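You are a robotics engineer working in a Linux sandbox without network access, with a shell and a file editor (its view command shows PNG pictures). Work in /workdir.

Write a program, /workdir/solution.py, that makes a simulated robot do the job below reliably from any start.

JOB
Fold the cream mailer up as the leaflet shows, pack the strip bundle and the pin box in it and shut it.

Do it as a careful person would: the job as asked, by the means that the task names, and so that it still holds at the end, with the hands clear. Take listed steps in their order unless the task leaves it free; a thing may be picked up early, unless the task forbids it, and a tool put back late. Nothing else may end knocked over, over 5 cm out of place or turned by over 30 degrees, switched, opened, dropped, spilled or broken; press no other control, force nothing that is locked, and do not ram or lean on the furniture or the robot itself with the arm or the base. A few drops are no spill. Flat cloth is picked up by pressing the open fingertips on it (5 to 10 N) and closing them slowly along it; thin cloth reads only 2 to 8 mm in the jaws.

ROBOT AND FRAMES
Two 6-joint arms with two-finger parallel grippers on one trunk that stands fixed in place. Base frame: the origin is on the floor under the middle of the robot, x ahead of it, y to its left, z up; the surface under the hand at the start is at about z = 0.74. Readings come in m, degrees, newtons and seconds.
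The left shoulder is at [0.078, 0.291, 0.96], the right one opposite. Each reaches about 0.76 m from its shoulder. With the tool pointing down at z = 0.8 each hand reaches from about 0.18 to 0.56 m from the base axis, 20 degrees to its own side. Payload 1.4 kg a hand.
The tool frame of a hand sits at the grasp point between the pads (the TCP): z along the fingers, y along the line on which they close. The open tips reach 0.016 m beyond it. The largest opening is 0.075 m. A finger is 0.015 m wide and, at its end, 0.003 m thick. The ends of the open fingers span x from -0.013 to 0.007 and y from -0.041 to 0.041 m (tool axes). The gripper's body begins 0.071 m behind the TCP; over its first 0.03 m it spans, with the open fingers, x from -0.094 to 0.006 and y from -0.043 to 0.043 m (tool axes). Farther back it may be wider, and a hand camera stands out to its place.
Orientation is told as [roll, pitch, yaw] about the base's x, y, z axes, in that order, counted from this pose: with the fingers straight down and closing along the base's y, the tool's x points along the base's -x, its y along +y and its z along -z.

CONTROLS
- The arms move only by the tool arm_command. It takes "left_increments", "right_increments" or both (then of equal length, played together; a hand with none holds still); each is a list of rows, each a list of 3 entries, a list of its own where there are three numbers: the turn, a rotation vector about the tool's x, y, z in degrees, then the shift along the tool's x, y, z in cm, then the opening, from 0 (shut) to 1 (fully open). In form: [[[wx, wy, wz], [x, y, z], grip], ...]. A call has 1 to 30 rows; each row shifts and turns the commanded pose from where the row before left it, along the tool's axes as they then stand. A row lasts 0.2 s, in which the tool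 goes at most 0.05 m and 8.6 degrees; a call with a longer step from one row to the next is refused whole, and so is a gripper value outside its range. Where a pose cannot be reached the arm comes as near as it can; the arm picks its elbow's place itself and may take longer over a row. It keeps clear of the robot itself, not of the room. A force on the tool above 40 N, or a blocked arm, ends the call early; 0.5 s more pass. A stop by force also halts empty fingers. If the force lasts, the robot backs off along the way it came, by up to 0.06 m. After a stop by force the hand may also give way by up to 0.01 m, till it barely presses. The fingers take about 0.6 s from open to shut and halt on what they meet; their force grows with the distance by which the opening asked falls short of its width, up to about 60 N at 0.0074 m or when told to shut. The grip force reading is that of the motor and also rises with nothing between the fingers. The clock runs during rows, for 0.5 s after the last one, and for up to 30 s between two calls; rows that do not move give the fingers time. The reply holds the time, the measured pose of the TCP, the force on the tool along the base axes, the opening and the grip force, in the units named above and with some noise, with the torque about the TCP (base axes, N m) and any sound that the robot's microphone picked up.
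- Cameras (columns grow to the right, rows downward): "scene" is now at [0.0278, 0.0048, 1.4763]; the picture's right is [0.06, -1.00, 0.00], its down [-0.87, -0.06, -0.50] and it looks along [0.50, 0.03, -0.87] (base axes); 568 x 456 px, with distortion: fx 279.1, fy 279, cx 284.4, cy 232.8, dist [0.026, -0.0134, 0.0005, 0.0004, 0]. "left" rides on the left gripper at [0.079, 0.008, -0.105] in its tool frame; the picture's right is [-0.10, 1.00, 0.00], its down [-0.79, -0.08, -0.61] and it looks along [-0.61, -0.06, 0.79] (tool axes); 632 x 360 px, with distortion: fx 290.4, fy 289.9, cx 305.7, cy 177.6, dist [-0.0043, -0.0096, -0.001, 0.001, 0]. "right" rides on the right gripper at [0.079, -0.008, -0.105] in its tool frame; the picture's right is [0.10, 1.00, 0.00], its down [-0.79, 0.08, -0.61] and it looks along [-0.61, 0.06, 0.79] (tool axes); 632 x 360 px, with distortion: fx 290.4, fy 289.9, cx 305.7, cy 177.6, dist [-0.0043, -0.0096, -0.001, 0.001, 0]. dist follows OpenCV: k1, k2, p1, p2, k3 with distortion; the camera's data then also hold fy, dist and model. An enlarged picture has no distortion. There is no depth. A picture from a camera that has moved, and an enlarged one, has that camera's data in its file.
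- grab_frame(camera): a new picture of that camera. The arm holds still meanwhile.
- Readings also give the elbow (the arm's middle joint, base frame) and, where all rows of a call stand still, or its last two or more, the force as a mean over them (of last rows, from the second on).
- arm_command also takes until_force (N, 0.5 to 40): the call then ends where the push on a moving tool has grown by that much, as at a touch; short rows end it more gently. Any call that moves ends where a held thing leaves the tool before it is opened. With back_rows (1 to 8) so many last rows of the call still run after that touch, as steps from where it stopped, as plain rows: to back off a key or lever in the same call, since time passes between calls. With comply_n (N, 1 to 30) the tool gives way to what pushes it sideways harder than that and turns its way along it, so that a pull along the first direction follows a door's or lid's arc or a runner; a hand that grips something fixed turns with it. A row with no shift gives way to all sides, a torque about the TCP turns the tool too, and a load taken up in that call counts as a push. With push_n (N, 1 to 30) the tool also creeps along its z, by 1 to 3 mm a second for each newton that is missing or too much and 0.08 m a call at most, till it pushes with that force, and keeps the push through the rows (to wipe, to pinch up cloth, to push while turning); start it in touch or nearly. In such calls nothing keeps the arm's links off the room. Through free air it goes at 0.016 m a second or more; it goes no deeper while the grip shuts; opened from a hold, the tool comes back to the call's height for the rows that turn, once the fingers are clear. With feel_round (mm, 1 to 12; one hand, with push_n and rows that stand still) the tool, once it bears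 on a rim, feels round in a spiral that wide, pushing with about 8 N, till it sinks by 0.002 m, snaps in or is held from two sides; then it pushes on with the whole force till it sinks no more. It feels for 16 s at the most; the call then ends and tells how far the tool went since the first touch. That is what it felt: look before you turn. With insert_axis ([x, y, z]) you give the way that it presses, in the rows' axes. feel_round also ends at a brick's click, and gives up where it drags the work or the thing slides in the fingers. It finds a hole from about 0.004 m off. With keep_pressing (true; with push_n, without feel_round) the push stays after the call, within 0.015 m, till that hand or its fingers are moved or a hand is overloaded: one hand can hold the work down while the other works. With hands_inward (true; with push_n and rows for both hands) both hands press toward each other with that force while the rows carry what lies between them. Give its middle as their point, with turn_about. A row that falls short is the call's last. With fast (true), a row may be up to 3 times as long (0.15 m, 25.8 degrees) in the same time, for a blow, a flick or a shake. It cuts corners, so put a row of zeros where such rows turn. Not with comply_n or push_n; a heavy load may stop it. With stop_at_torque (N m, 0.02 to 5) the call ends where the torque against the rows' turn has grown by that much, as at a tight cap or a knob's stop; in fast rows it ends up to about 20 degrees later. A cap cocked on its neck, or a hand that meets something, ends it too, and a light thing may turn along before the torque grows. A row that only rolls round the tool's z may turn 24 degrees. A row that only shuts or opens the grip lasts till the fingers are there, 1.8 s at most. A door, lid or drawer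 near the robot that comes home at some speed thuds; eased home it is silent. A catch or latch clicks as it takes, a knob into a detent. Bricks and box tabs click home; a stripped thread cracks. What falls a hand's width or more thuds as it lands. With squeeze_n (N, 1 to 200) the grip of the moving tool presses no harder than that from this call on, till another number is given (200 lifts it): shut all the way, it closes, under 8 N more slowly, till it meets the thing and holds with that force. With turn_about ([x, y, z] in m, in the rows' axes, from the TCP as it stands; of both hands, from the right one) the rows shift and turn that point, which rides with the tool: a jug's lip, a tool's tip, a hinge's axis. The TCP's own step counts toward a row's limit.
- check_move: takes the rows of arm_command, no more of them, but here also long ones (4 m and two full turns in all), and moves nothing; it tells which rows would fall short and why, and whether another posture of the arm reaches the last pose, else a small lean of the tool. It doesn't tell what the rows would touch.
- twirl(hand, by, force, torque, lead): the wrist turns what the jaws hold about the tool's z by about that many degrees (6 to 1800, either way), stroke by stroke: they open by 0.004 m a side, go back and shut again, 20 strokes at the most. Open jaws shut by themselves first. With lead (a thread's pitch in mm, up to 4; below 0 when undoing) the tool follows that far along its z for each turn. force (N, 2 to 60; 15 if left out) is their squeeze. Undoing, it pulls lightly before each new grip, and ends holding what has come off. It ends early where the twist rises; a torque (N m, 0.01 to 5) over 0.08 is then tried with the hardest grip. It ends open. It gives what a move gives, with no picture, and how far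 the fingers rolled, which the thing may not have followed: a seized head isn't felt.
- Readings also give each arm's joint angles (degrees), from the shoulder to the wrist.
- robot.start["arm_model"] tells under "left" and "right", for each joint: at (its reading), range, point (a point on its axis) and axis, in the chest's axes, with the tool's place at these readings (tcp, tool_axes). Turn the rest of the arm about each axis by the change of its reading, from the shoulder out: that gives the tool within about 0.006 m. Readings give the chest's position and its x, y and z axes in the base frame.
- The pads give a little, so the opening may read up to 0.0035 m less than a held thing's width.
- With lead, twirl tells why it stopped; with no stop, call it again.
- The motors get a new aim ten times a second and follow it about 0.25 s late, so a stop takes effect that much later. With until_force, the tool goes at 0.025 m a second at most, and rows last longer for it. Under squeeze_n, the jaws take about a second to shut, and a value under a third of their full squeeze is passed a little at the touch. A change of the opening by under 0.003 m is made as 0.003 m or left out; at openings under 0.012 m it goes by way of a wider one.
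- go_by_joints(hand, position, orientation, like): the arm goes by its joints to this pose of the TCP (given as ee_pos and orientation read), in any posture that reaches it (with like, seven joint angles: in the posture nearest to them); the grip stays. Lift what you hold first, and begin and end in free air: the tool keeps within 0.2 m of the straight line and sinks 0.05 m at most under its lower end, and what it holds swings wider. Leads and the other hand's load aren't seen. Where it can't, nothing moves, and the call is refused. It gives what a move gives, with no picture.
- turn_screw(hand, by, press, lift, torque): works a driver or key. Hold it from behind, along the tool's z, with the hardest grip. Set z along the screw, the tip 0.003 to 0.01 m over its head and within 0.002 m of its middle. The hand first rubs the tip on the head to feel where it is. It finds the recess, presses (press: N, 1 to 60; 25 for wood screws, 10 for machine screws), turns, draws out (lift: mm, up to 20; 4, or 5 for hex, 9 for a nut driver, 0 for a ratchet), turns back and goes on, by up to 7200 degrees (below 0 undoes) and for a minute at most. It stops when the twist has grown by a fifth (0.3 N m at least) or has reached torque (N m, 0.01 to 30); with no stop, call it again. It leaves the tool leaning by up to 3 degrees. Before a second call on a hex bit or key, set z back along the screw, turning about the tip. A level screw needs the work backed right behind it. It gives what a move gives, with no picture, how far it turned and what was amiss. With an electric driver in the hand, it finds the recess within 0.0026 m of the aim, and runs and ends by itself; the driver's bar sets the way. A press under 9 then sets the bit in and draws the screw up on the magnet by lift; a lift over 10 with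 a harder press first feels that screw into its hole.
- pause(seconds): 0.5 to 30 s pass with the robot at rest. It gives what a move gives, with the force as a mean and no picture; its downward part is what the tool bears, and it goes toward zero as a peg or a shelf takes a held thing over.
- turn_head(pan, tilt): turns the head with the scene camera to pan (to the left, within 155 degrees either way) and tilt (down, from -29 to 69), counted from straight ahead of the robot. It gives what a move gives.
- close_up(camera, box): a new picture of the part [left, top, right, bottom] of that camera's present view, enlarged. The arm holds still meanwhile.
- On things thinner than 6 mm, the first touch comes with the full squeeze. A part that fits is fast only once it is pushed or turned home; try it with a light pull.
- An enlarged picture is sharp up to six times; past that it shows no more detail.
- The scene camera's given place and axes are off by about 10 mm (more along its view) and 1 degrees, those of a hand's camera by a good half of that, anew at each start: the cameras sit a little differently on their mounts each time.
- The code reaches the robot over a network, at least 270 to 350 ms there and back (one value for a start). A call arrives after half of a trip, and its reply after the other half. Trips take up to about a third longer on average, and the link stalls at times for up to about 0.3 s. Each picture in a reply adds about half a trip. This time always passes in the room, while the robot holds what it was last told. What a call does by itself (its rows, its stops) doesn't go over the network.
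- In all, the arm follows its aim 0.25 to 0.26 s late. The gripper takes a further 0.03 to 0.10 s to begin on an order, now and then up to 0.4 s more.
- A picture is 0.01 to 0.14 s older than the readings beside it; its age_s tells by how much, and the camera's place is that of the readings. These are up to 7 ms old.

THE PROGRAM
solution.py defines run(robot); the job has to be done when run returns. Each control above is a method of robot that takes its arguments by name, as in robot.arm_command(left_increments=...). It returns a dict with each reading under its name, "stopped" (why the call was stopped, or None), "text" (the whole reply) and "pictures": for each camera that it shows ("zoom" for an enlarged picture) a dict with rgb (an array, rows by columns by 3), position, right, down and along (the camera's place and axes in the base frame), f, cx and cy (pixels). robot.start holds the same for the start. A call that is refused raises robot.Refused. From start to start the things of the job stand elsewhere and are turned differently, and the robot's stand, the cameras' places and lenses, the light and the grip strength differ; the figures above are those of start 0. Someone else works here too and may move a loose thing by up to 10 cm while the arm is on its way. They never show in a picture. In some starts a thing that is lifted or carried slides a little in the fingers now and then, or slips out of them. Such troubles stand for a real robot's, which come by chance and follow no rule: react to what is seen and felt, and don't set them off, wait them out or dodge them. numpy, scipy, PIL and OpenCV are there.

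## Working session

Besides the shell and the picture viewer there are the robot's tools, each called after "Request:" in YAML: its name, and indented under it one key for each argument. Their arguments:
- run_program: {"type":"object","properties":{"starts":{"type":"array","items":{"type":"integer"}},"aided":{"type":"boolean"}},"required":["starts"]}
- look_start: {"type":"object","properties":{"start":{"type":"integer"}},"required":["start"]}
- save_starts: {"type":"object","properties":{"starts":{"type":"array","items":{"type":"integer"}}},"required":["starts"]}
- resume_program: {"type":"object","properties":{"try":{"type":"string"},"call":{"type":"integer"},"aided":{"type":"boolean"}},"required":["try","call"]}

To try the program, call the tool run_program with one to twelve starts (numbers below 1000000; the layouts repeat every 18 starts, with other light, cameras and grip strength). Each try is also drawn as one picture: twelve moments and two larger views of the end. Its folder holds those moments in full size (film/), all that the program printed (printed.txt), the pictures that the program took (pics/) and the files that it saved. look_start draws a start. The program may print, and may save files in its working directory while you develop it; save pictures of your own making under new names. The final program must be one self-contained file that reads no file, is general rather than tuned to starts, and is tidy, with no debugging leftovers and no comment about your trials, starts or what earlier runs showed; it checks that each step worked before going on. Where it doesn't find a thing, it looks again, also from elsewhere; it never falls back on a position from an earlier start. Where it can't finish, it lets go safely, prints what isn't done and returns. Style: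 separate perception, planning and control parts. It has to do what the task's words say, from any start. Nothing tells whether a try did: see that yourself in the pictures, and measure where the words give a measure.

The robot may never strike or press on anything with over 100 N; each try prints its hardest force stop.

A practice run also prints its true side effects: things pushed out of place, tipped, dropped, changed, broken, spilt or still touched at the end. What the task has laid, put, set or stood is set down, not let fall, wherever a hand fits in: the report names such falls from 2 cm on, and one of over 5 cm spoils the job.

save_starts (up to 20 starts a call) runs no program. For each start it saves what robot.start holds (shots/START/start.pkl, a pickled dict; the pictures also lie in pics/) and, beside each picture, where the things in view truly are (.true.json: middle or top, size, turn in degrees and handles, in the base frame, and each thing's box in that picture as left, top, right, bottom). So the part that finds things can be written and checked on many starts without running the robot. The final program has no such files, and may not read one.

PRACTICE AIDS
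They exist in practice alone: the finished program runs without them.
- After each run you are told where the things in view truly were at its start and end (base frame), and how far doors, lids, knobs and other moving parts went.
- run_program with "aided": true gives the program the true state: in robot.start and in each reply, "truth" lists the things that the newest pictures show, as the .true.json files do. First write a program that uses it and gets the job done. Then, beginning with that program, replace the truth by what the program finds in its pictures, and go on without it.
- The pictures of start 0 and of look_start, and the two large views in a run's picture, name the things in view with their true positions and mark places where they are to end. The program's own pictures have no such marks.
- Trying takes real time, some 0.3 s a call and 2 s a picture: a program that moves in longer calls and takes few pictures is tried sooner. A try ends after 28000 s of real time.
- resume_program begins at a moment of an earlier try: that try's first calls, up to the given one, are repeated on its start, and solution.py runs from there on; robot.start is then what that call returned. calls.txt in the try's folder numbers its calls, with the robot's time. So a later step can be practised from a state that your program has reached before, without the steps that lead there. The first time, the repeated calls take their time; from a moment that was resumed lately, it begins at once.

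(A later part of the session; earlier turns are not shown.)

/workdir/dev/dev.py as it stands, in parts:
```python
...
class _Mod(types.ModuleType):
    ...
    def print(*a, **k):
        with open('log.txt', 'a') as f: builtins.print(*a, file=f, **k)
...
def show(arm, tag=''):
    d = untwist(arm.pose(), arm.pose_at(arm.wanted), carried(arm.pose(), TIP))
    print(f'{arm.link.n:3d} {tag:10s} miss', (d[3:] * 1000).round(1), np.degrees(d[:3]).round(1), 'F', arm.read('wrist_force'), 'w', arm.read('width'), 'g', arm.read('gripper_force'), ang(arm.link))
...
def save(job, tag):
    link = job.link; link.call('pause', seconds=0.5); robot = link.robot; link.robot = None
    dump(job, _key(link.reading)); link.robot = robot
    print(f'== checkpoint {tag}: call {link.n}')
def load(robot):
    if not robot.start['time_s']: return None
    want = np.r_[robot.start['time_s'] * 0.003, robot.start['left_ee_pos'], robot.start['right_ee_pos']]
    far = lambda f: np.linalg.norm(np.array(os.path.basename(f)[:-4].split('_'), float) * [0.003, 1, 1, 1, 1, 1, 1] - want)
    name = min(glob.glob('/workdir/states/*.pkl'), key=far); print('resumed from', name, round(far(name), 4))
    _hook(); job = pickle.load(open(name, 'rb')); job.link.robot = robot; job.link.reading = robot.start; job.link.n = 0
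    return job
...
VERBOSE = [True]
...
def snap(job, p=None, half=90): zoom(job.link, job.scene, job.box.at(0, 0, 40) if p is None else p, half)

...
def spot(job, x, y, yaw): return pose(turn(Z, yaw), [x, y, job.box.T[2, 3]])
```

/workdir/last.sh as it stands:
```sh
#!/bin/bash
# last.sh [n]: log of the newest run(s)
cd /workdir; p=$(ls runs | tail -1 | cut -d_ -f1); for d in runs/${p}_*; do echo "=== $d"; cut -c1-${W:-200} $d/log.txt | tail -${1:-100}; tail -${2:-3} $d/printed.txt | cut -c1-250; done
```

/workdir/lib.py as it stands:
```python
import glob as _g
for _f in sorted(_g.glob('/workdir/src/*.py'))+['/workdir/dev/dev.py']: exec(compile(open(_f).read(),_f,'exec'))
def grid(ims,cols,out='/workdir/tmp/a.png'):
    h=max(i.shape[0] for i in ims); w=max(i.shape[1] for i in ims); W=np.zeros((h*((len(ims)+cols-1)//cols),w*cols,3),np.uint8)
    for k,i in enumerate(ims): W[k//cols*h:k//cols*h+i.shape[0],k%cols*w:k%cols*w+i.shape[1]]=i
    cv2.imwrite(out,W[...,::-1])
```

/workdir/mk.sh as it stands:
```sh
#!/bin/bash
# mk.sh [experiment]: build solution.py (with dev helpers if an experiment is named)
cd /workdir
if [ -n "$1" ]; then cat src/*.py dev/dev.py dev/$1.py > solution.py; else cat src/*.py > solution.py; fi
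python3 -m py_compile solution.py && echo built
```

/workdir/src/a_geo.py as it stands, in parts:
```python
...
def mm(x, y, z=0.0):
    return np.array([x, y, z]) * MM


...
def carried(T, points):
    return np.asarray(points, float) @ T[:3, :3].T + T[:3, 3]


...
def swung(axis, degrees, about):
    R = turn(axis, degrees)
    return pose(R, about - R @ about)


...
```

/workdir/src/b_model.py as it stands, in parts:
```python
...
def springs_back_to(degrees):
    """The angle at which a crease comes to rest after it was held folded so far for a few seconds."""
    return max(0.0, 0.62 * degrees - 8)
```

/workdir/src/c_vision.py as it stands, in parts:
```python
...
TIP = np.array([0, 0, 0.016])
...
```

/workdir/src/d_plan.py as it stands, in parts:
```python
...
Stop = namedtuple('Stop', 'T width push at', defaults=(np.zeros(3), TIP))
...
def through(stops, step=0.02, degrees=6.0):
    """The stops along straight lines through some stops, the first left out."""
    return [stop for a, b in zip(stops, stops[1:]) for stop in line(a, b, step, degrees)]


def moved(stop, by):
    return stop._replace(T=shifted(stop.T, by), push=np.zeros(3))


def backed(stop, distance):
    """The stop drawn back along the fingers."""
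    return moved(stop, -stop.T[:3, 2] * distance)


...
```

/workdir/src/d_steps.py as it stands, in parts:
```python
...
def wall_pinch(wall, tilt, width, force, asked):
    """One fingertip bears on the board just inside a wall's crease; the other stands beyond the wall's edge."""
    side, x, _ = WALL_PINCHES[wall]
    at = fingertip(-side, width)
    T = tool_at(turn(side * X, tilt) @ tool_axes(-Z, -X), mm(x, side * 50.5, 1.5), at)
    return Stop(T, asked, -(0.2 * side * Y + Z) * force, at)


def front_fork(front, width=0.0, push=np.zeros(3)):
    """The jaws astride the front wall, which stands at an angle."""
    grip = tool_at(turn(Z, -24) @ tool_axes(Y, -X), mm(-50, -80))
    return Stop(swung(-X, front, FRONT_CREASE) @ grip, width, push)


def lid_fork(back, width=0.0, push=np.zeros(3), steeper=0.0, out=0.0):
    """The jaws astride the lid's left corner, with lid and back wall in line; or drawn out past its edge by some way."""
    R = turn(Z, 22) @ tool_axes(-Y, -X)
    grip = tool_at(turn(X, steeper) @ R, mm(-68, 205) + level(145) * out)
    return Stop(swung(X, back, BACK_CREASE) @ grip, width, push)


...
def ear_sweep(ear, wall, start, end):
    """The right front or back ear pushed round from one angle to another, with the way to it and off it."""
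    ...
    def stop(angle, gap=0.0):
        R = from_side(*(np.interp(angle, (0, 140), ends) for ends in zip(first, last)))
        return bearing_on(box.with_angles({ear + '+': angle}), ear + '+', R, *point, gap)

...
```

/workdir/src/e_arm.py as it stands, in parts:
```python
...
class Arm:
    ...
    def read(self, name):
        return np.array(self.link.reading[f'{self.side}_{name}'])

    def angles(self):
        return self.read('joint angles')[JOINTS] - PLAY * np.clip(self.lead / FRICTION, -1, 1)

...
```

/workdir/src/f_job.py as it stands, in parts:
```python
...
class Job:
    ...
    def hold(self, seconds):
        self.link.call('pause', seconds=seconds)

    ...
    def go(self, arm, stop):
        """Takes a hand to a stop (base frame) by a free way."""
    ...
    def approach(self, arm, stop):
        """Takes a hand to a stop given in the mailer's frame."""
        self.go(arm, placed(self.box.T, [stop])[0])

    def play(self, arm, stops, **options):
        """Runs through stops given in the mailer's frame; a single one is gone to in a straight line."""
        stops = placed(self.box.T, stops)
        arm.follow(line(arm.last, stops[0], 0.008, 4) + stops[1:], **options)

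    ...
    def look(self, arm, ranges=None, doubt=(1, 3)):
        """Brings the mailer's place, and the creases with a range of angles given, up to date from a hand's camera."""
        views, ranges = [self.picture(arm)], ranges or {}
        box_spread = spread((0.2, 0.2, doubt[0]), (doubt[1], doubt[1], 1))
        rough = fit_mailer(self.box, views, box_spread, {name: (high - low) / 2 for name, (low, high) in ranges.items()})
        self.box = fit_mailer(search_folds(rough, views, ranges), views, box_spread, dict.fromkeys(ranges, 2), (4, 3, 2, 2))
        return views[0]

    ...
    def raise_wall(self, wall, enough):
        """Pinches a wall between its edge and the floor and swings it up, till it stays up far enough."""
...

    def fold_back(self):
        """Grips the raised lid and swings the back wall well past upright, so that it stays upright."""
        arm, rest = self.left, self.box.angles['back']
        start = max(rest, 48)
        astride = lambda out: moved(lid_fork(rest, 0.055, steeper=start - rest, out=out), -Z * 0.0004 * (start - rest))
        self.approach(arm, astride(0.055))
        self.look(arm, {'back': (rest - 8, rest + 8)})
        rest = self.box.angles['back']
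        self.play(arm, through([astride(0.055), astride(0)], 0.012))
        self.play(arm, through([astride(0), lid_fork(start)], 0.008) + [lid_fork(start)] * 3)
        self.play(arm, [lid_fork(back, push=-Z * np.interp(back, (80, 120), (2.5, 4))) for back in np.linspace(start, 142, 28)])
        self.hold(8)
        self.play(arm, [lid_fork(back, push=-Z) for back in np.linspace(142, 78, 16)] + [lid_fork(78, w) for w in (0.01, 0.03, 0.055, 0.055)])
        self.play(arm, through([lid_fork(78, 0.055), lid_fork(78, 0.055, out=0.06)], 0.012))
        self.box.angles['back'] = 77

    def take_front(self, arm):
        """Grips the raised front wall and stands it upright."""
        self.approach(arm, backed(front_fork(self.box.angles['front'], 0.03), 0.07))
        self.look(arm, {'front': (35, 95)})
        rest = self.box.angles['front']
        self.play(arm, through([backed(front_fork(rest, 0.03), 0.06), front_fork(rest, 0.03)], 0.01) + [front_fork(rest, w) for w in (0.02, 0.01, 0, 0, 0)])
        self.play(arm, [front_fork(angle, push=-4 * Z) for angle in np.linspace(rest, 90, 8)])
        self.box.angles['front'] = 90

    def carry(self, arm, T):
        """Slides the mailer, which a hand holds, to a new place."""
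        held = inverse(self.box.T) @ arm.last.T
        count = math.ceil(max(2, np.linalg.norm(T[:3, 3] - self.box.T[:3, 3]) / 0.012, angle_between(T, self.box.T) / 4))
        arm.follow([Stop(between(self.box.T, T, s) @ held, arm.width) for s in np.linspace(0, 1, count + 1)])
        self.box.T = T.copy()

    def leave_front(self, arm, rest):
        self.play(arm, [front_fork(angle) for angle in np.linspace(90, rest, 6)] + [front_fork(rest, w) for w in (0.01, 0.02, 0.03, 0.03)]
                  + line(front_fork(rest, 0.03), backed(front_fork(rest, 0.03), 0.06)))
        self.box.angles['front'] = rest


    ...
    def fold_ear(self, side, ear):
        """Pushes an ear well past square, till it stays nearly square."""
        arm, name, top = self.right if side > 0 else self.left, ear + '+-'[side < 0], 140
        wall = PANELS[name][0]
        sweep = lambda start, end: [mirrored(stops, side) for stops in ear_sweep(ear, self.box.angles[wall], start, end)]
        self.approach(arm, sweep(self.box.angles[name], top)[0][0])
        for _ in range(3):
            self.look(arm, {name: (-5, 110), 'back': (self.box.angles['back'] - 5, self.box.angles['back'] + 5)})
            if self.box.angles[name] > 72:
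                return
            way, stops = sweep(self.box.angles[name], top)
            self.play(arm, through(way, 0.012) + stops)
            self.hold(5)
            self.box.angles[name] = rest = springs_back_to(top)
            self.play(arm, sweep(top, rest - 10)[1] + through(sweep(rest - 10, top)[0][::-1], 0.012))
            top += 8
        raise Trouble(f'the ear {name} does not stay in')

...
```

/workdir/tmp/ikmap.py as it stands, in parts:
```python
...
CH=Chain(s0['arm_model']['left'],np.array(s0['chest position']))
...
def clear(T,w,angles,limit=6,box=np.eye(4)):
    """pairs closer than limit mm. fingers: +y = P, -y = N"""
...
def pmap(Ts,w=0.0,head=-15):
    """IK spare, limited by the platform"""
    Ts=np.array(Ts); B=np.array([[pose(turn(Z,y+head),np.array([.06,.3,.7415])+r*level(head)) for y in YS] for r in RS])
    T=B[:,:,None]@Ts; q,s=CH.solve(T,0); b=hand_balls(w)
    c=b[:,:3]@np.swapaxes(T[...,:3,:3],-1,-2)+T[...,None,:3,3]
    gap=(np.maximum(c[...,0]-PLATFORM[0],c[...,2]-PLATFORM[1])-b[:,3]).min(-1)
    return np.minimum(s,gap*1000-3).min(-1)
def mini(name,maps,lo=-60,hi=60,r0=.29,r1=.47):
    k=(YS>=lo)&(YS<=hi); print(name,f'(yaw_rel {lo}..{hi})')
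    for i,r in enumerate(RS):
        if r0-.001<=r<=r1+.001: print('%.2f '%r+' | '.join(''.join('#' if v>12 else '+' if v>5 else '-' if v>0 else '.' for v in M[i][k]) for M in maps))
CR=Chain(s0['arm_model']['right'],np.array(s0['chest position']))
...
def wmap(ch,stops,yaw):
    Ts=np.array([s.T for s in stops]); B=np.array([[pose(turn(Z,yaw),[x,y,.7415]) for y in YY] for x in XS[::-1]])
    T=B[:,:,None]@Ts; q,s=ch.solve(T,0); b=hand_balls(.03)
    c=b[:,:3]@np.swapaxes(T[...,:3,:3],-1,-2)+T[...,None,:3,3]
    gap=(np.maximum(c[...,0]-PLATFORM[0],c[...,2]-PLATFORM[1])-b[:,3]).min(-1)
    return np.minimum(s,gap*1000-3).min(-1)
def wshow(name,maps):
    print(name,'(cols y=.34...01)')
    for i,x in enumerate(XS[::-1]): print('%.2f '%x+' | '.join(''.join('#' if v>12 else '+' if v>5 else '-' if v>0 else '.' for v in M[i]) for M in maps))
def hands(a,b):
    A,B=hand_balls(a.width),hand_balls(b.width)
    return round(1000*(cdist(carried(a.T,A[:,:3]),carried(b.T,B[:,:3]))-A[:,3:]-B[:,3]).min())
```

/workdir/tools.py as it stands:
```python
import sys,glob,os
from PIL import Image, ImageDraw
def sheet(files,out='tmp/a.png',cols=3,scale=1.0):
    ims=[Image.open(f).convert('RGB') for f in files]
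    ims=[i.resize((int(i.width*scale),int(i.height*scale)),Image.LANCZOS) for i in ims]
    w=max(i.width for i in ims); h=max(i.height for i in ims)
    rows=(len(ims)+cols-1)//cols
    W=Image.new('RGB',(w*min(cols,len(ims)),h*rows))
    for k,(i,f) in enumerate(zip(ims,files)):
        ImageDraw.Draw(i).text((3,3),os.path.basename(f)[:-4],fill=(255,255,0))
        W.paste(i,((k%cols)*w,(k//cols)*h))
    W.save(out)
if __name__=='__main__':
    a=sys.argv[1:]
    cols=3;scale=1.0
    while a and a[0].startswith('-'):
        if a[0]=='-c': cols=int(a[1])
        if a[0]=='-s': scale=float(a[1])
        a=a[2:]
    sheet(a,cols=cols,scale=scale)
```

Request:
resume_program:
  try: "037_start12"
  call: 112
  aided: true

```text
start 12: the program ran to its end; ended at 333 s after 29 calls; force stops 0; side effects: kit box front is still touched; kit box right side is still touched; kit box right inner is still touched; picture: runs/040_start12/film.png
truly, at the start (base frame, m): cream mailer middle [0.396, 0.21, 0.741], turned 9.0 degrees; strip bundle middle [0.318, -0.092, 0.756], turned 101.0 degrees; cream mailer inside top [0.396, 0.214, 0.743], turned 9.0 degrees; pin box middle [0.406, -0.074, 0.756], turned 94.0 degrees; cream mailer left back ear middle [0.27, 0.276, 0.741], turned to 0.0 degrees (shut 90.0, open 0.0); cream mailer left outer wall middle [0.275, 0.191, 0.741], turned to -0.0 degrees (shut 90.0, open 0.0); cream mailer back wall middle [0.383, 0.295, 0.741], turned to -0.0 degrees (shut 90.0, open 0.0); cream mailer left wall top middle [0.242, 0.186, 0.741], turned to 0.0 degrees (shut 90.0, open 0.0); cream mailer left lid wing middle [0.267, 0.363, 0.741], turned to 0.0 degrees (shut 90.0, open 0.0); cream mailer left inner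 wall middle [0.21, 0.181, 0.741], turned to 0.0 degrees (shut 90.0, open 0.0); cream mailer lid middle [0.37, 0.378, 0.741], turned to -0.0 degrees (shut 90.0, open 0.0); cream mailer left front ear middle [0.296, 0.108, 0.741], turned to -0.0 degrees (shut 90.0, open 0.0); cream mailer front wall middle [0.41, 0.125, 0.741], turned to 0.0 degrees (shut 90.0, open 0.0); cream mailer right back ear middle [0.496, 0.311, 0.741], turned to 0.0 degrees (shut 90.0, open 0.0); cream mailer tuck flap middle [0.357, 0.458, 0.741], turned to -0.0 degrees (shut 90.0, open 0.0); cream mailer right lid wing middle [0.472, 0.395, 0.741], turned to 0.0 degrees (shut 90.0, open 0.0)
truly, at the end (base frame, m): cream mailer middle [0.368, 0.253, 0.741], turned -74.0 degrees; strip bundle middle [0.318, -0.092, 0.756], turned 101.0 degrees; cream mailer inside top [0.372, 0.254, 0.743], turned -74.0 degrees; cream mailer right wall top middle [0.394, 0.164, 0.804], turned to 23.7 degrees (shut 90.0, open 0.0); cream mailer right inner wall middle [0.388, 0.185, 0.786], turned to 111.6 degrees (shut 90.0, open 0.0); cream mailer right outer wall middle [0.394, 0.163, 0.771], turned to 89.5 degrees (shut 90.0, open 0.0); cream mailer right front ear middle [0.363, 0.158, 0.77], turned to 89.5 degrees (shut 90.0, open 0.0); cream mailer front wall middle [0.314, 0.237, 0.771], turned to 90.1 degrees (shut 90.0, open 0.0); cream mailer left front ear middle [0.281, 0.347, 0.77], turned to 0.1 degrees (shut 90.0, open 0.0); cream mailer right back ear middle [0.434, 0.179, 0.777], turned to 89.3 degrees (shut 90.0, open 0.0); cream mailer left outer wall middle [0.333, 0.371, 0.742], turned to 0.7 degrees (shut 90.0, open 0.0); cream mailer left wall top middle [0.324, 0.403, 0.742],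 turned to 1.2 degrees (shut 90.0, open 0.0); cream mailer right lid wing middle [0.489, 0.181, 0.849], turned to 0.2 degrees (shut 90.0, open 0.0); cream mailer back wall middle [0.432, 0.272, 0.769], turned to 69.8 degrees (shut 90.0, open 0.0); cream mailer left back ear middle [0.398, 0.382, 0.768], turned to 2.7 degrees (shut 90.0, open 0.0); cream mailer left inner wall middle [0.315, 0.434, 0.744], turned to 1.3 degrees (shut 90.0, open 0.0)
truly, parts that move: cream mailer left back ear turns from 90 (shut) to 0 (open) degrees: 0 at the start, 0 to 2.7 on the way, 2.7 at the end; cream mailer left outer wall turns from 90 (shut) to 0 (open) degrees: -0 at the start, -0 to 2.5 on the way, 0.7 at the end; cream mailer back wall turns from 90 (shut) to 0 (open) degrees: -0 at the start, -0 to 69.8 on the way, 69.8 at the end; cream mailer left wall top turns from 90 (shut) to 0 (open) degrees: 0 at the start, 0 to 4 on the way, 1.2 at the end; cream mailer left lid wing turns from 90 (shut) to 0 (open) degrees: 0 at the start, 0 to 0 on the way, 0 at the end; cream mailer left inner wall turns from 90 (shut) to 0 (open) degrees: 0 at the start, -0.1 to 1.4 on the way, 1.3 at the end; cream mailer lid turns from 90 (shut) to 0 (open) degrees: -0 at the start, -0 to -0 on the way, -0 at the end; cream mailer left front ear turns from 90 (shut) to 0 (open) degrees: -0 at the start, -0.1 to 0.1 on the way, 0.1 at the end
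```

```bash
cd /workdir && W=260 ./last.sh ; python3 tools.py -c 4 -s 0.6 runs/040*/pics/*zoom.png
```

```text
=== runs/040_start12
resumed from /workdir/states/295.5_0.2963_0.2935_0.7777_0.4199_0.1076_0.8071.pkl 0.0002
  2 seen       miss [-3.4 -0.1 -2.1] [-0.2  0.6 -0. ] F [ 3.   2.6 -1.2] w 0.0 g 39.0 front=90 back=68 ear_f+=76 ear_b-=3 top-=1 | [0.367, 0.25, 0.741] -75.0 t0
         holder [-4.6  2.2 -4.7] [ 0.6  1.  -0.3] [-0.6  0.6  7.1]
  4 seen       miss [-3.4 -0.1 -2.1] [-0.2  0.6 -0. ] F [ 2.2  2.1 -2.3] w 0.0 g 38.8 front=79 back=69 ear_f+=76 ear_b-=3 outer-=2 top-=4 inner-=1 | [0.371, 0.253, 0.759] -75.0 t8
         holder [0.8 1.5 0. ] [ 0.7 -0.4 -0.1] [-1.4 -3.2  4.1]
  6 seen       miss [-1.1 -0.4 -2.2] [-0.4  0.1 -0.3] F [-3.4 -4.8  3.5] w 0.0 g 38.9 front=79 back=69 ear_f+=76 ear_b-=3 outer-=2 top-=4 inner-=1 | [0.371, 0.253, 0.759] -75.0 t8
         holder [0.8 1.5 0. ] [ 0.7 -0.4 -0.1] [-1.5 -3.8  3.1]
  8 seen       miss [-0.9 -5.1 -8.1] [-1.   0.3 -0.6] F [ 0.4 -0.8 -1. ] w 0.0 g 39.0 front=76 back=69 ear_f+=76 ear_b+=77 outer+=22 top+=9 inner+=8 ear_b-=3 outer-=1 top-=1 inner-=1 | [0.375, 0.252, 0.744] -74.0 t3
         holder [3.8 0.5 0.4] [ 0.1 -0.8  0.5] [-3.9  2.4  2.4]
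 10 seen       miss [-0.9 -4.8 -7.2] [-0.9  0.3 -0.5] F [-0.6 -1.7 -3.3] w 0.0 g 39.7 front=80 back=69 ear_f+=76 ear_b+=77 outer+=24 top+=8 inner+=8 ear_b-=3 top-=1 inner-=1 | [0.371, 0.253, 0.742] -73.0 t0
         holder [-1.2  0.5 -4.1] [0.4 0.6 1.1] [0.4 1.5 4. ]
 12 seen       miss [-0.8 -5.9 -9.4] [-1.2  0.6 -0.7] F [ 2.3  0.5 -5.4] w 0.0 g 39.1 front=80 back=69 ear_f+=80 ear_b+=77 outer+=54 top+=8 inner+=6 ear_b-=3 top-=1 | [0.37, 0.253, 0.742] -73.0 t0
         holder [-1.6  0.8 -4.2] [0.5 0.7 1.1] [ 0.  -0.2  2.8]
 14 seen       miss [ 0.5 -4.6 -4.1] [-1.   0.5 -0.6] F [-2.3 -4.3  1.3] w 0.0073 g 0.0 front=80 back=69 ear_f+=88 ear_b+=86 outer+=82 top+=6 inner+=5 ear_b-=3 top-=1 | [0.37, 0.253, 0.742] -73.0 t0
         holder [-2.   0.8 -4.5] [0.5 0.8 1.1] [0.6 1.4 2.5]
 16 seen       miss [ 0.5 -4.6 -4.1] [-1.   0.5 -0.6] F [-2.3 -3.9  0.9] w 0.0073 g 0.0 front=90 back=69 ear_f+=89 ear_b+=86 outer+=82 top+=6 inner+=5 ear_b-=3 top-=1 | [0.368, 0.253, 0.741] -74.0 t0
         holder [-5.5  0.6 -5.4] [0.2 1.2 0.7] [-3.3 -2.3  3.3]
== checkpoint up: call 18
 19 seen       miss [ 5.2 -2.8  3. ] [-0.1 -0.3 -1. ] F [-4.7 -8.   3.8] w 0.0479 g 0.0 front=90 back=69 ear_f+=90 ear_b+=93 outer+=90 top+=24 inner+=13 ear_b-=3 top-=1 | [0.368, 0.253, 0.741] -74.0 t0
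         holder [-5.5  0.9 -5.5] [0.3 1.2 0.7] [-2.2 -1.7  4.7]
 21 seen       miss [3.5 1.7 8.6] [ 1.  -0.5 -0.3] F [-2.6 -5.3  2.1] w 0.0508 g 0.1 front=90 back=69 ear_f+=90 ear_b+=101 outer+=90 top+=62 inner+=14 ear_b-=3 top-=1 | [0.368, 0.253, 0.741] -74.0 t0
         holder [-5.5  0.9 -5.5] [0.3 1.2 0.7] [-2.2 -1.8  5.1]
 23 seen       miss [ 3.   6.  19.8] [ 1.9 -0.8 -0.1] F [0.4 1.7 3.8] w 0.0448 g 0.4 front=90 back=69 ear_f+=90 ear_b+=98 outer+=90 top+=52 inner+=50 ear_b-=3 top-=1 | [0.368, 0.253, 0.741] -74.0 t0
         holder [-5.4  1.3 -5.5] [0.3 1.1 0.7] [-2.4 -1.5  3.6]
 25 seen       miss [ 2.7  7.4 29.2] [ 2.9 -0.9 -0. ] F [ 0.2 -1.   6.5] w 0.0248 g 30.9 front=90 back=69 ear_f+=90 ear_b+=92 outer+=90 top+=31 inner+=101 ear_b-=3 top-=1 | [0.368, 0.253, 0.741] -74.0 t0
         holder [-5.4  1.3 -5.5] [0.3 1.1 0.7] [-2.   0.   3.5]
 27 seen       miss [ 2.6  8.4 28.8] [ 2.9 -0.9 -0.1] F [0.8 0.4 5.5] w 0.022 g 41.6 front=90 back=69 ear_f+=90 ear_b+=89 outer+=90 top+=24 inner+=111 ear_b-=3 top-=1 | [0.368, 0.253, 0.741] -74.0 t0
         holder [-4.6  1.4 -5.2] [0.3 1.  0.7] [-1.8 -1.9  4.8]
== checkpoint rolled: call 29
```

View /workdir/tmp/a.png

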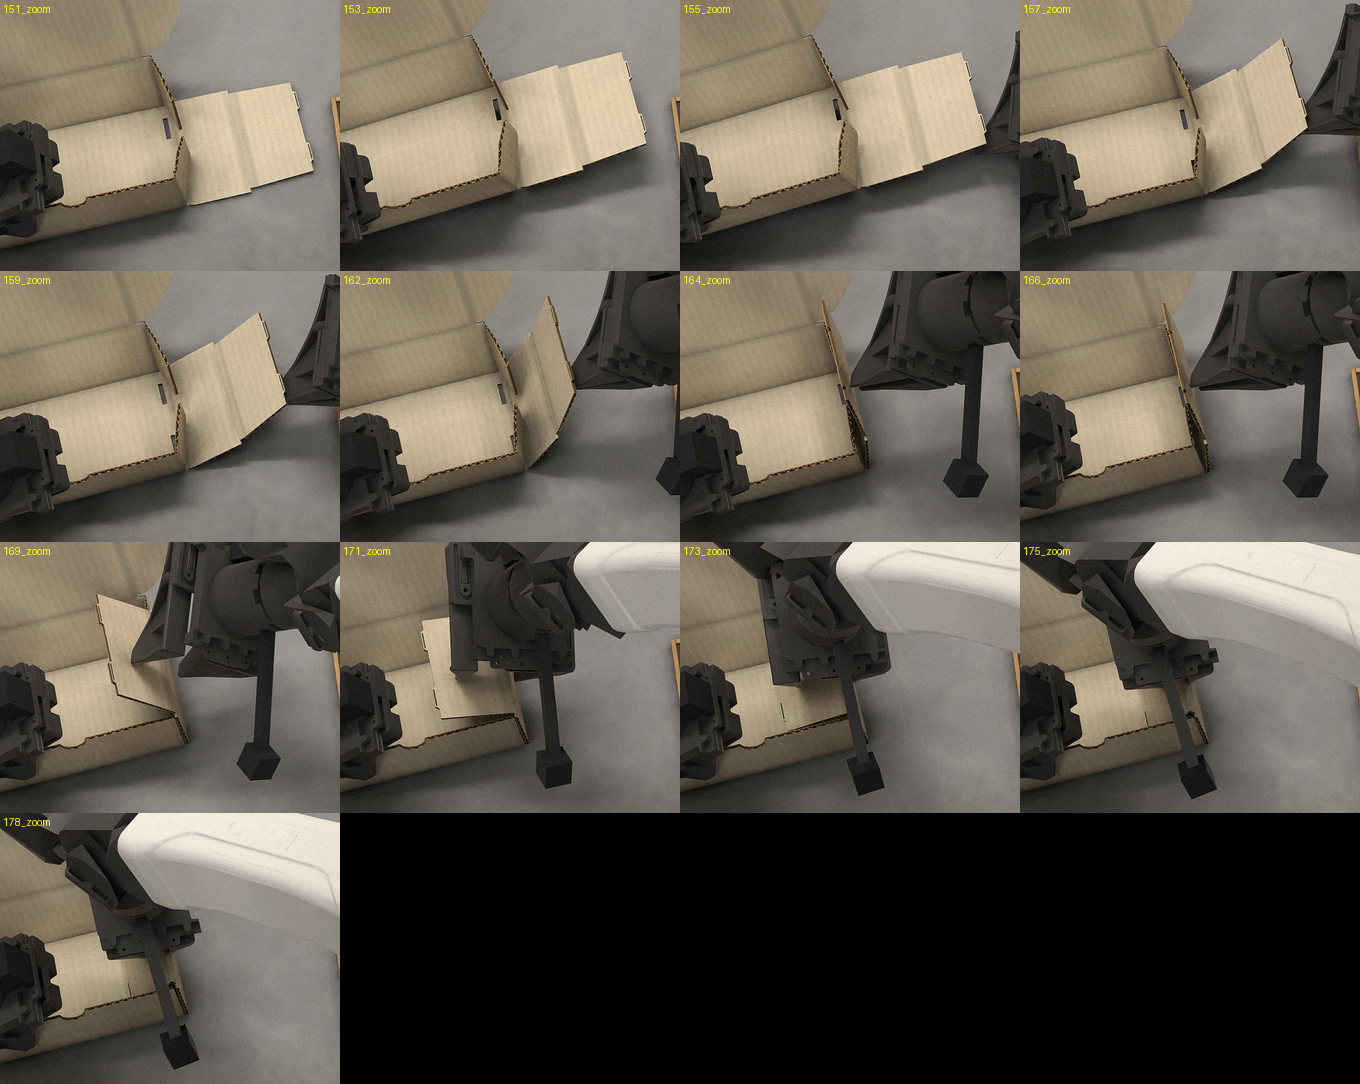

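```bash
cd /workdir
cat > dev/e17.py <<'E'
def run(robot):
    job=load(robot); L,R,link=job.left,job.right,job.link
    L.adrift=R.adrift=False; VERBOSE[0]=False
    job.raise_wall('front',44); job.take_front(L); job.carry(L,spot(job,.40,.2,-12))
    save(job,'fork'); VERBOSE[0]=True
    last=90
    for a,f in ((130,6),(140,8),(148,10),(152,14),(152,18)):
        job.play(L,[front_fork(x,push=-f*Z) for x in np.linspace(last,a,8)]); last=a
        job.hold(2); show(L,'held'); print(L.read('torque'))
    job.hold(5); snap(job)
    job.play(L,[front_fork(x,push=-3*Z) for x in np.linspace(last,88,14)]+[front_fork(88,w) for w in (.01,.03,.03,.03)])
    job.hold(3); show(L,'rest')
E
./mk.sh e17
```

```text
built
```

Request:
resume_program:
  try: "025_start12"
  call: 14
  aided: true

```text
start 12: the program ran to its end; ended at 146 s after 43 calls; force stops 0; side effects: none; picture: runs/041_start12/film.png
truly, at the start (base frame, m): cream mailer middle [0.396, 0.21, 0.741], turned 9.0 degrees; strip bundle middle [0.318, -0.092, 0.756], turned 101.0 degrees; cream mailer inside top [0.396, 0.214, 0.743], turned 9.0 degrees; pin box middle [0.406, -0.074, 0.756], turned 94.0 degrees; cream mailer left back ear middle [0.27, 0.276, 0.741], turned to 0.0 degrees (shut 90.0, open 0.0); cream mailer left outer wall middle [0.275, 0.191, 0.741], turned to -0.0 degrees (shut 90.0, open 0.0); cream mailer back wall middle [0.383, 0.295, 0.741], turned to -0.0 degrees (shut 90.0, open 0.0); cream mailer left wall top middle [0.242, 0.186, 0.741], turned to 0.0 degrees (shut 90.0, open 0.0); cream mailer left lid wing middle [0.267, 0.363, 0.741], turned to 0.0 degrees (shut 90.0, open 0.0); cream mailer left inner wall middle [0.21, 0.181, 0.741],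 turned to 0.0 degrees (shut 90.0, open 0.0); cream mailer lid middle [0.37, 0.378, 0.741], turned to -0.0 degrees (shut 90.0, open 0.0); cream mailer left front ear middle [0.296, 0.108, 0.741], turned to -0.0 degrees (shut 90.0, open 0.0); cream mailer front wall middle [0.41, 0.125, 0.741], turned to 0.0 degrees (shut 90.0, open 0.0); cream mailer right back ear middle [0.496, 0.311, 0.741], turned to 0.0 degrees (shut 90.0, open 0.0); cream mailer tuck flap middle [0.357, 0.458, 0.741], turned to -0.0 degrees (shut 90.0, open 0.0); cream mailer right lid wing middle [0.472, 0.395, 0.741], turned to 0.0 degrees (shut 90.0, open 0.0)
truly, at the end (base frame, m): cream mailer middle [0.397, 0.205, 0.742], turned -12.0 degrees; strip bundle middle [0.318, -0.092, 0.756], turned 101.0 degrees; cream mailer inside top [0.398, 0.209, 0.743], turned -12.0 degrees; pin box middle [0.406, -0.074, 0.756], turned 94.0 degrees; cream mailer front wall middle [0.385, 0.149, 0.771], turned to 89.8 degrees (shut 90.0, open 0.0); cream mailer left front ear middle [0.273, 0.165, 0.77], turned to -19.6 degrees (shut 90.0, open 0.0); cream mailer left outer wall middle [0.277, 0.23, 0.742], turned to -0.0 degrees (shut 90.0, open 0.0); cream mailer left wall top middle [0.245, 0.237, 0.742], turned to 0.0 degrees (shut 90.0, open 0.0); cream mailer left inner wall middle [0.213, 0.244, 0.742], turned to -0.1 degrees (shut 90.0, open 0.0); cream mailer back wall middle [0.415, 0.289, 0.742], turned to -0.0 degrees (shut 90.0, open 0.0); cream mailer left back ear middle [0.302, 0.311, 0.742], turned to 0.1 degrees (shut 90.0, open 0.0); cream mailer right front ear middle [0.495, 0.118, 0.77], turned to -19.6 degrees (shut 90.0, open 0.0); cream mailer right outer wall middle [0.518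, 0.179, 0.742], turned to 0.5 degrees (shut 90.0, open 0.0); cream mailer right wall top middle [0.55, 0.172, 0.742], turned to 0.0 degrees (shut 90.0, open 0.0); cream mailer right back ear middle [0.527, 0.264, 0.742], turned to 0.6 degrees (shut 90.0, open 0.0); cream mailer left lid wing middle [0.331, 0.394, 0.742], turned to 0.1 degrees (shut 90.0, open 0.0)
truly, parts that move: cream mailer left back ear turns from 90 (shut) to 0 (open) degrees: 0 at the start, 0 to 0.1 on the way, 0.1 at the end; cream mailer left outer wall turns from 90 (shut) to 0 (open) degrees: -0 at the start, -0 to 0.9 on the way, -0 at the end; cream mailer back wall turns from 90 (shut) to 0 (open) degrees: -0 at the start, -0.1 to 1.9 on the way, -0 at the end; cream mailer left wall top turns from 90 (shut) to 0 (open) degrees: 0 at the start, 0 to 0 on the way, 0 at the end; cream mailer left lid wing turns from 90 (shut) to 0 (open) degrees: 0 at the start, 0 to 0.1 on the way, 0.1 at the end; cream mailer left inner wall turns from 90 (shut) to 0 (open) degrees: 0 at the start, -0.1 to 0 on the way, -0.1 at the end; cream mailer lid turns from 90 (shut) to 0 (open) degrees: -0 at the start, -0 to -0 on the way, -0 at the end; cream mailer left front ear turns from 90 (shut) to 0 (open) degrees: -0 at the start, -38 to -0 on the way, -19.6 at the end
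```

```bash
cd /workdir && W=260 ./last.sh 
```

```text
=== runs/041_start12
resumed from /workdir/states/31.0_0.3196_0.2355_0.8297_0.2927_-0.4097_0.9530.pkl 0.0001
    look l [(93, 93)] [ 0.15 -1.47 -1.59 -0.75] front=-0(0)
    look l [(88, 89)] [-0.09  1.27  1.96  1.43] front=7(6)
    look l [(76, 84)] [-0.18 -0.44  4.88 -0.1 ] front=32(32)
    look l [(65, 73)] [ 0.14  0.08 -1.75  0.02] front=54(54)
    look l [(111, 122)] [-0.23 -0.17  1.45 -0.  ] front=53(54)
== checkpoint fork: call 29
 30 l1194      miss [-2.1  4.5 -5. ] [ 1.9  0.2 -0.3] F [-2.5  0.3  8.2] w 0.0021 g 50.6 front=128 | [0.4, 0.209, 0.741] -12.0 t0
 31 held       miss [-2.1  4.5 -5. ] [ 1.9  0.2 -0.3] F [-3.   0.7  7.7] w 0.0021 g 51.1 front=128 | [0.4, 0.209, 0.741] -12.0 t0
[ 0.11 -0.07  0.02]
 32 l1194      miss [-1.4  4.  -5.1] [1.7 0.2 0.2] F [-4.7  0.3 10.9] w 0.0021 g 51.4 front=138 ear_f+=-3 ear_f-=-3 | [0.4, 0.208, 0.741] -12.0 t0
 33 held       miss [-0.6  4.2 -5.2] [1.8 0.1 0.2] F [-4.3 -0.5  9.9] w 0.0021 g 50.6 front=138 ear_f+=-5 ear_f-=-5 | [0.4, 0.208, 0.741] -12.0 t0
[ 0.1  -0.13  0.03]
 34 l1194      miss [-0.8  3.9 -5. ] [ 2.3 -0.3 -0.1] F [-3.1  1.9 15.5] w 0.0024 g 50.5 front=145 ear_f+=-16 ear_f-=-16 | [0.401, 0.208, 0.741] -11.0 t0
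 35 held       miss [-1.2  3.8 -5.3] [ 2.3 -0.1 -0.1] F [-2.7  1.5 14. ] w 0.0021 g 51.3 front=146 ear_f+=-21 ear_f-=-21 | [0.401, 0.208, 0.741] -11.0 t0
[ 0.23 -0.05  0.02]
 36 l1194      miss [-1.2  3.4 -5.7] [ 2.4 -0.2 -0.1] F [-6.3  0.6 17.4] w 0.0021 g 51.2 front=149 ear_f+=-29 ear_f-=-29 | [0.401, 0.208, 0.741] -11.0 t0
 37 held       miss [-1.2  3.4 -5.7] [ 2.4 -0.2 -0.1] F [-4.1  0.1 16.3] w 0.0021 g 51.0 front=150 ear_f+=-33 ear_f-=-33 | [0.401, 0.208, 0.741] -11.0 t0
[ 0.21 -0.19  0.1 ]
 38 l1194      miss [-0.3  4.3 -6.8] [ 2.3 -0.2  0.1] F [-3.6  0.2 20.6] w 0.0021 g 51.8 front=150 ear_f+=-36 ear_f-=-36 | [0.401, 0.208, 0.741] -11.0 t0
 39 held       miss [-0.9  4.2 -7.2] [2.3 0.  0.1] F [-4.   1.  19.5] w 0.0021 g 51.6 front=150 ear_f+=-37 ear_f-=-37 | [0.401, 0.208, 0.741] -11.0 t0
[ 0.06 -0.15  0.08]
 42 l1197      miss [-0.8  0.6 -2.4] [0.5 0.7 0.2] F [-0.9  1.4 -0.1] w 0.0301 g 0.0 front=90 ear_f+=-20 ear_f-=-20 | [0.397, 0.205, 0.742] -12.0 t0
 43 rest       miss [-0.8  0.6 -2.4] [0.5 0.7 0.2] F [-1.5  1.3  0.4] w 0.0301 g 0.0 front=90 ear_f+=-20 ear_f-=-20 | [0.397, 0.205, 0.742] -12.0 t0
```

```bash
cd /workdir
cat > tmp/m10.py <<'E'
exec(open('/workdir/tmp/ikmap.py').read())
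T=lambda stops:[s.T for s in stops]
ff=T([front_fork(a) for a in np.linspace(48,152,12)]+[backed(front_fork(48),.07),backed(front_fork(90),.07)])
fp=T([wall_pinch('front',t,.064,0,0) for t in (-3,25,58)])
bp=T([wall_pinch('back',t,.064,0,0) for t in (-3,25,58)])
lf=T([lid_fork(22,steeper=26,out=.055),lid_fork(22,steeper=26),lid_fork(48),lid_fork(70),lid_fork(90)])
mini('front pinch | front fork 150 | back pinch | lid fork',[pmap(fp,.064),pmap(ff),pmap(bp,.064),pmap(lf,.055)],-90,60,.26,.5)
tip=lambda a: Stop(swung(-Y,a,mm(-93,0,0))@lid_fork(90).T,0.0)
wshow('lid anchor yaw -60,-75,-90',[wmap(CH,[tip(0),tip(8)],y) for y in (-45,-60,-75,-90)])
E
python3 tmp/m10.py
```

```text
front pinch | front fork 150 | back pinch | lid fork (yaw_rel -90..60)
0.26 ................ | ................ | ................ | ........-.......
0.29 ...---...-###### | ................ | +-..+........... | ........-.......
0.32 .....-+######### | ................ | #+++##+......... | ........-#......
0.35 ......-######### | ...........+-... | ########+-+-.... | .........#......
0.38 .......+######## | ..........++.... | ############-... | .........##.....
0.41 ........######## | .........##+.... | ###########+.... | .........##.....
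0.44 ........+#####+- | .......####-.... | .-#########-.... | .........###....
0.47 .........##+.... | .......####..... | ....#######..... | .........+##+...
0.50 ................ | .......+###..... | .....+####+..... | .........+###+..
lid anchor yaw -60,-75,-90 (cols y=.34...01)
0.46 ############ | ############ | -+########## | ...-++#####+
0.43 ############ | ############ | +########### | ..-++#######
0.40 ############ | ############ | ############ | --+#########
0.37 ############ | ############ | +########### | .-++########
0.34 ############ | ############ | +########### | .-++########
0.31 ############ | ############ | -+########## | ..-+########
0.28 ############ | +########### | -++######### | ..-+########
```

```bash
cd /workdir && python3 - <<'E'
s=open('src/f_job.py').read()
a=s.index("    def fold_back(self):"); b=s.index("    def take_front(self, arm):")
s=s[:a]+'''    def take_lid(self):
        """Grips the raised lid and stands it upright, together with the back wall."""
        arm, rest = self.left, self.box.angles['back']
        start = max(rest, 48)
        astride = lambda out: moved(lid_fork(rest, 0.055, steeper=start - rest, out=out), -Z * 0.0004 * (start - rest))
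        self.approach(arm, astride(0.055))
        self.look(arm, {'back': (rest - 8, rest + 8)})
        rest = self.box.angles['back']
        self.play(arm, through([astride(0.055), astride(0)], 0.012))
        self.play(arm, through([astride(0), lid_fork(start)], 0.008) + [lid_fork(start)] * 3)
        self.play(arm, [lid_fork(back, push=-Z) for back in np.linspace(start, 90, 14)])
        self.box.angles['back'] = 90

    def fold_front(self, arm):
        """Swings the gripped front wall far past upright, so that it comes to rest upright, and lets it go."""
        bent = lambda angle: front_fork(angle, push=-Z * np.interp(angle, (90, 135, 152), (3, 7, 13)))
        self.play(arm, [bent(angle) for angle in np.r_[np.linspace(90, 134, 10), np.linspace(136, 152, 12)]])
        self.hold(7)
        self.play(arm, [front_fork(angle, push=-3 * Z) for angle in np.linspace(150, 90, 14)])
        self.leave_front(arm, 89)
        self.box.angles.update({'ear_f+': -18, 'ear_f-': -18})

'''+s[b:]
s=s.replace("self.look(arm, {name: (-5, 110), 'back': (self.box.angles['back'] - 5, self.box.angles['back'] + 5)})","self.look(arm, {name: (-30, 115), wall: (self.box.angles[wall] - 8, self.box.angles[wall] + 5)})")
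s=s.replace("ear + '+-'[side < 0], 140","ear + '+-'[side < 0], 158").replace("if self.box.angles[name] > 72:","if self.box.angles[name] > 82:").replace("rest = springs_back_to(top)\n","rest = springs_back_to(top - 6)\n")
open('src/f_job.py','w').write(s)
s=open('src/d_steps.py').read()
s=s.replace("np.interp(angle, (0, 140), ends)","np.interp(angle, (0, 150), ends)")
open('src/d_steps.py','w').write(s)
E
cat > tmp/m11.py <<'E'
exec(open('/workdir/tmp/ikmap.py').read())
for ear in ('ear_f','ear_b'):
    way,stops=ear_sweep(ear,90,-18 if ear=='ear_f' else 0,158)
    A=np.linspace(-18 if ear=='ear_f' else 0,158,len(stops))
    for a,s in list(zip(A,stops))[::3]+[(158,stops[-1])]:
        print(ear,round(a),(carried(s.T,TIP)*1000).round(),clear(s.T,0,{'front':90,'back':90,ear+'+':a,**({'ear_f+':88} if ear=='ear_b' else {})},5),hands(s,lid_fork(90)))
    wshow(ear,[wmap(CR,way+stops,y) for y in (-45,-60,-75,-90)])
E
python3 tmp/m11.py
```

```text
ear_f -18 [124. -72.  24.] P1:ear_f+=2 N1:ear_f+=0 157
ear_f 2 [127. -62.  24.] P1:ear_f+=3 N1:ear_f+=0 155
ear_f 23 [128. -51.  23.] P1:ear_f+=3 N1:ear_f+=-0 154
ear_f 43 [124. -38.  24.] P1:ear_f+=2 N1:ear_f+=0 149
ear_f 63 [114. -27.  24.] P1:ear_f+=-0 N1:ear_f+=0 141
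ear_f 84 [103. -21.  24.] P1:ear_f+=0 N1:ear_f+=2 133
ear_f 104 [ 89. -18.  24.] P1:ear_f+=0 N1:ear_f+=3 125
ear_f 124 [ 75. -22.  24.] P1:ear_f+=0 P2:ear_f+=4 N1:ear_f+=2 118
ear_f 144 [ 62. -31.  24.] P1:ear_f+=0 P2:front=-0 P2:ear_f+=0 N1:ear_f+=2 116
ear_f 158 [ 60. -31.  23.] P2:front=-1 P2:ear_f+=-1 P3:front=4 115
ear_f (cols y=.34...01)
0.46 ..........-+ | .....+###### | ..-######### | .+##########
0.43 .......-#### | ....######## | ..########## | -###########
0.40 .....-###### | ..-######### | .########### | ############
0.37 ....+####### | ..########## | ############ | ............
0.34 ...+######## | .########### | ############ | ............
0.31 ..+######### | ############ | ------------ | ............
0.28 .+########## | ############ | ............ | ............
ear_b 0 [124.  73.  21.] P1:ear_b+=1 P2:ear_b+=-0 N1:ear_b+=1 N2:ear_b+=1 206
ear_b 21 [126.  55.  21.] P1:ear_b+=-0 P2:ear_b+=-0 N1:ear_b+=2 N2:ear_b+=3 207
ear_b 41 [121.  40.  22.] P1:ear_b+=0 P2:ear_b+=2 N1:ear_b+=2 205
ear_b 62 [113.  30.  22.] P1:ear_b+=1 N1:ear_b+=2 199
ear_b 82 [100.  23.  22.] P1:ear_b+=0 N1:ear_b+=2 191
ear_b 103 [86. 22. 22.] P1:ear_b+=1 N1:ear_b+=2 180
ear_b 124 [74. 26. 22.] P1:ear_b+=1 P2:ear_f+=4 P3:wing+=5 P4:wing+=4 N1:ear_b+=1 N2:ear_f+=4 rack:wing+=-2 170
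ear_b 144 [65. 32. 22.] P1:ear_b+=1 P2:ear_f+=4 P3:ear_f+=4 P3:wing+=-2 P4:wing+=-1 N1:ear_b+=1 N2:ear_f+=4 N3:ear_f+=4 rack:wing+=-7 163
ear_b 158 [60. 38. 21.] P1:ear_b+=0 P3:wing+=-5 P4:wing+=-4 N1:ear_b+=1 rack:wing+=-10 159
ear_b (cols y=.34...01)
0.46 ............ | ............ | .......-++## | .-##########
0.43 ............ | ............ | .....+###### | +###########
0.40 ............ | ............ | ...+######## | ############
0.37 ............ | .......-+### | .-########## | ############
0.34 ............ | .....+###### | +########### | ############
0.31 ............ | ...+######## | ############ | ............
0.28 .......-#### | ..########## | ------------ | ............
```

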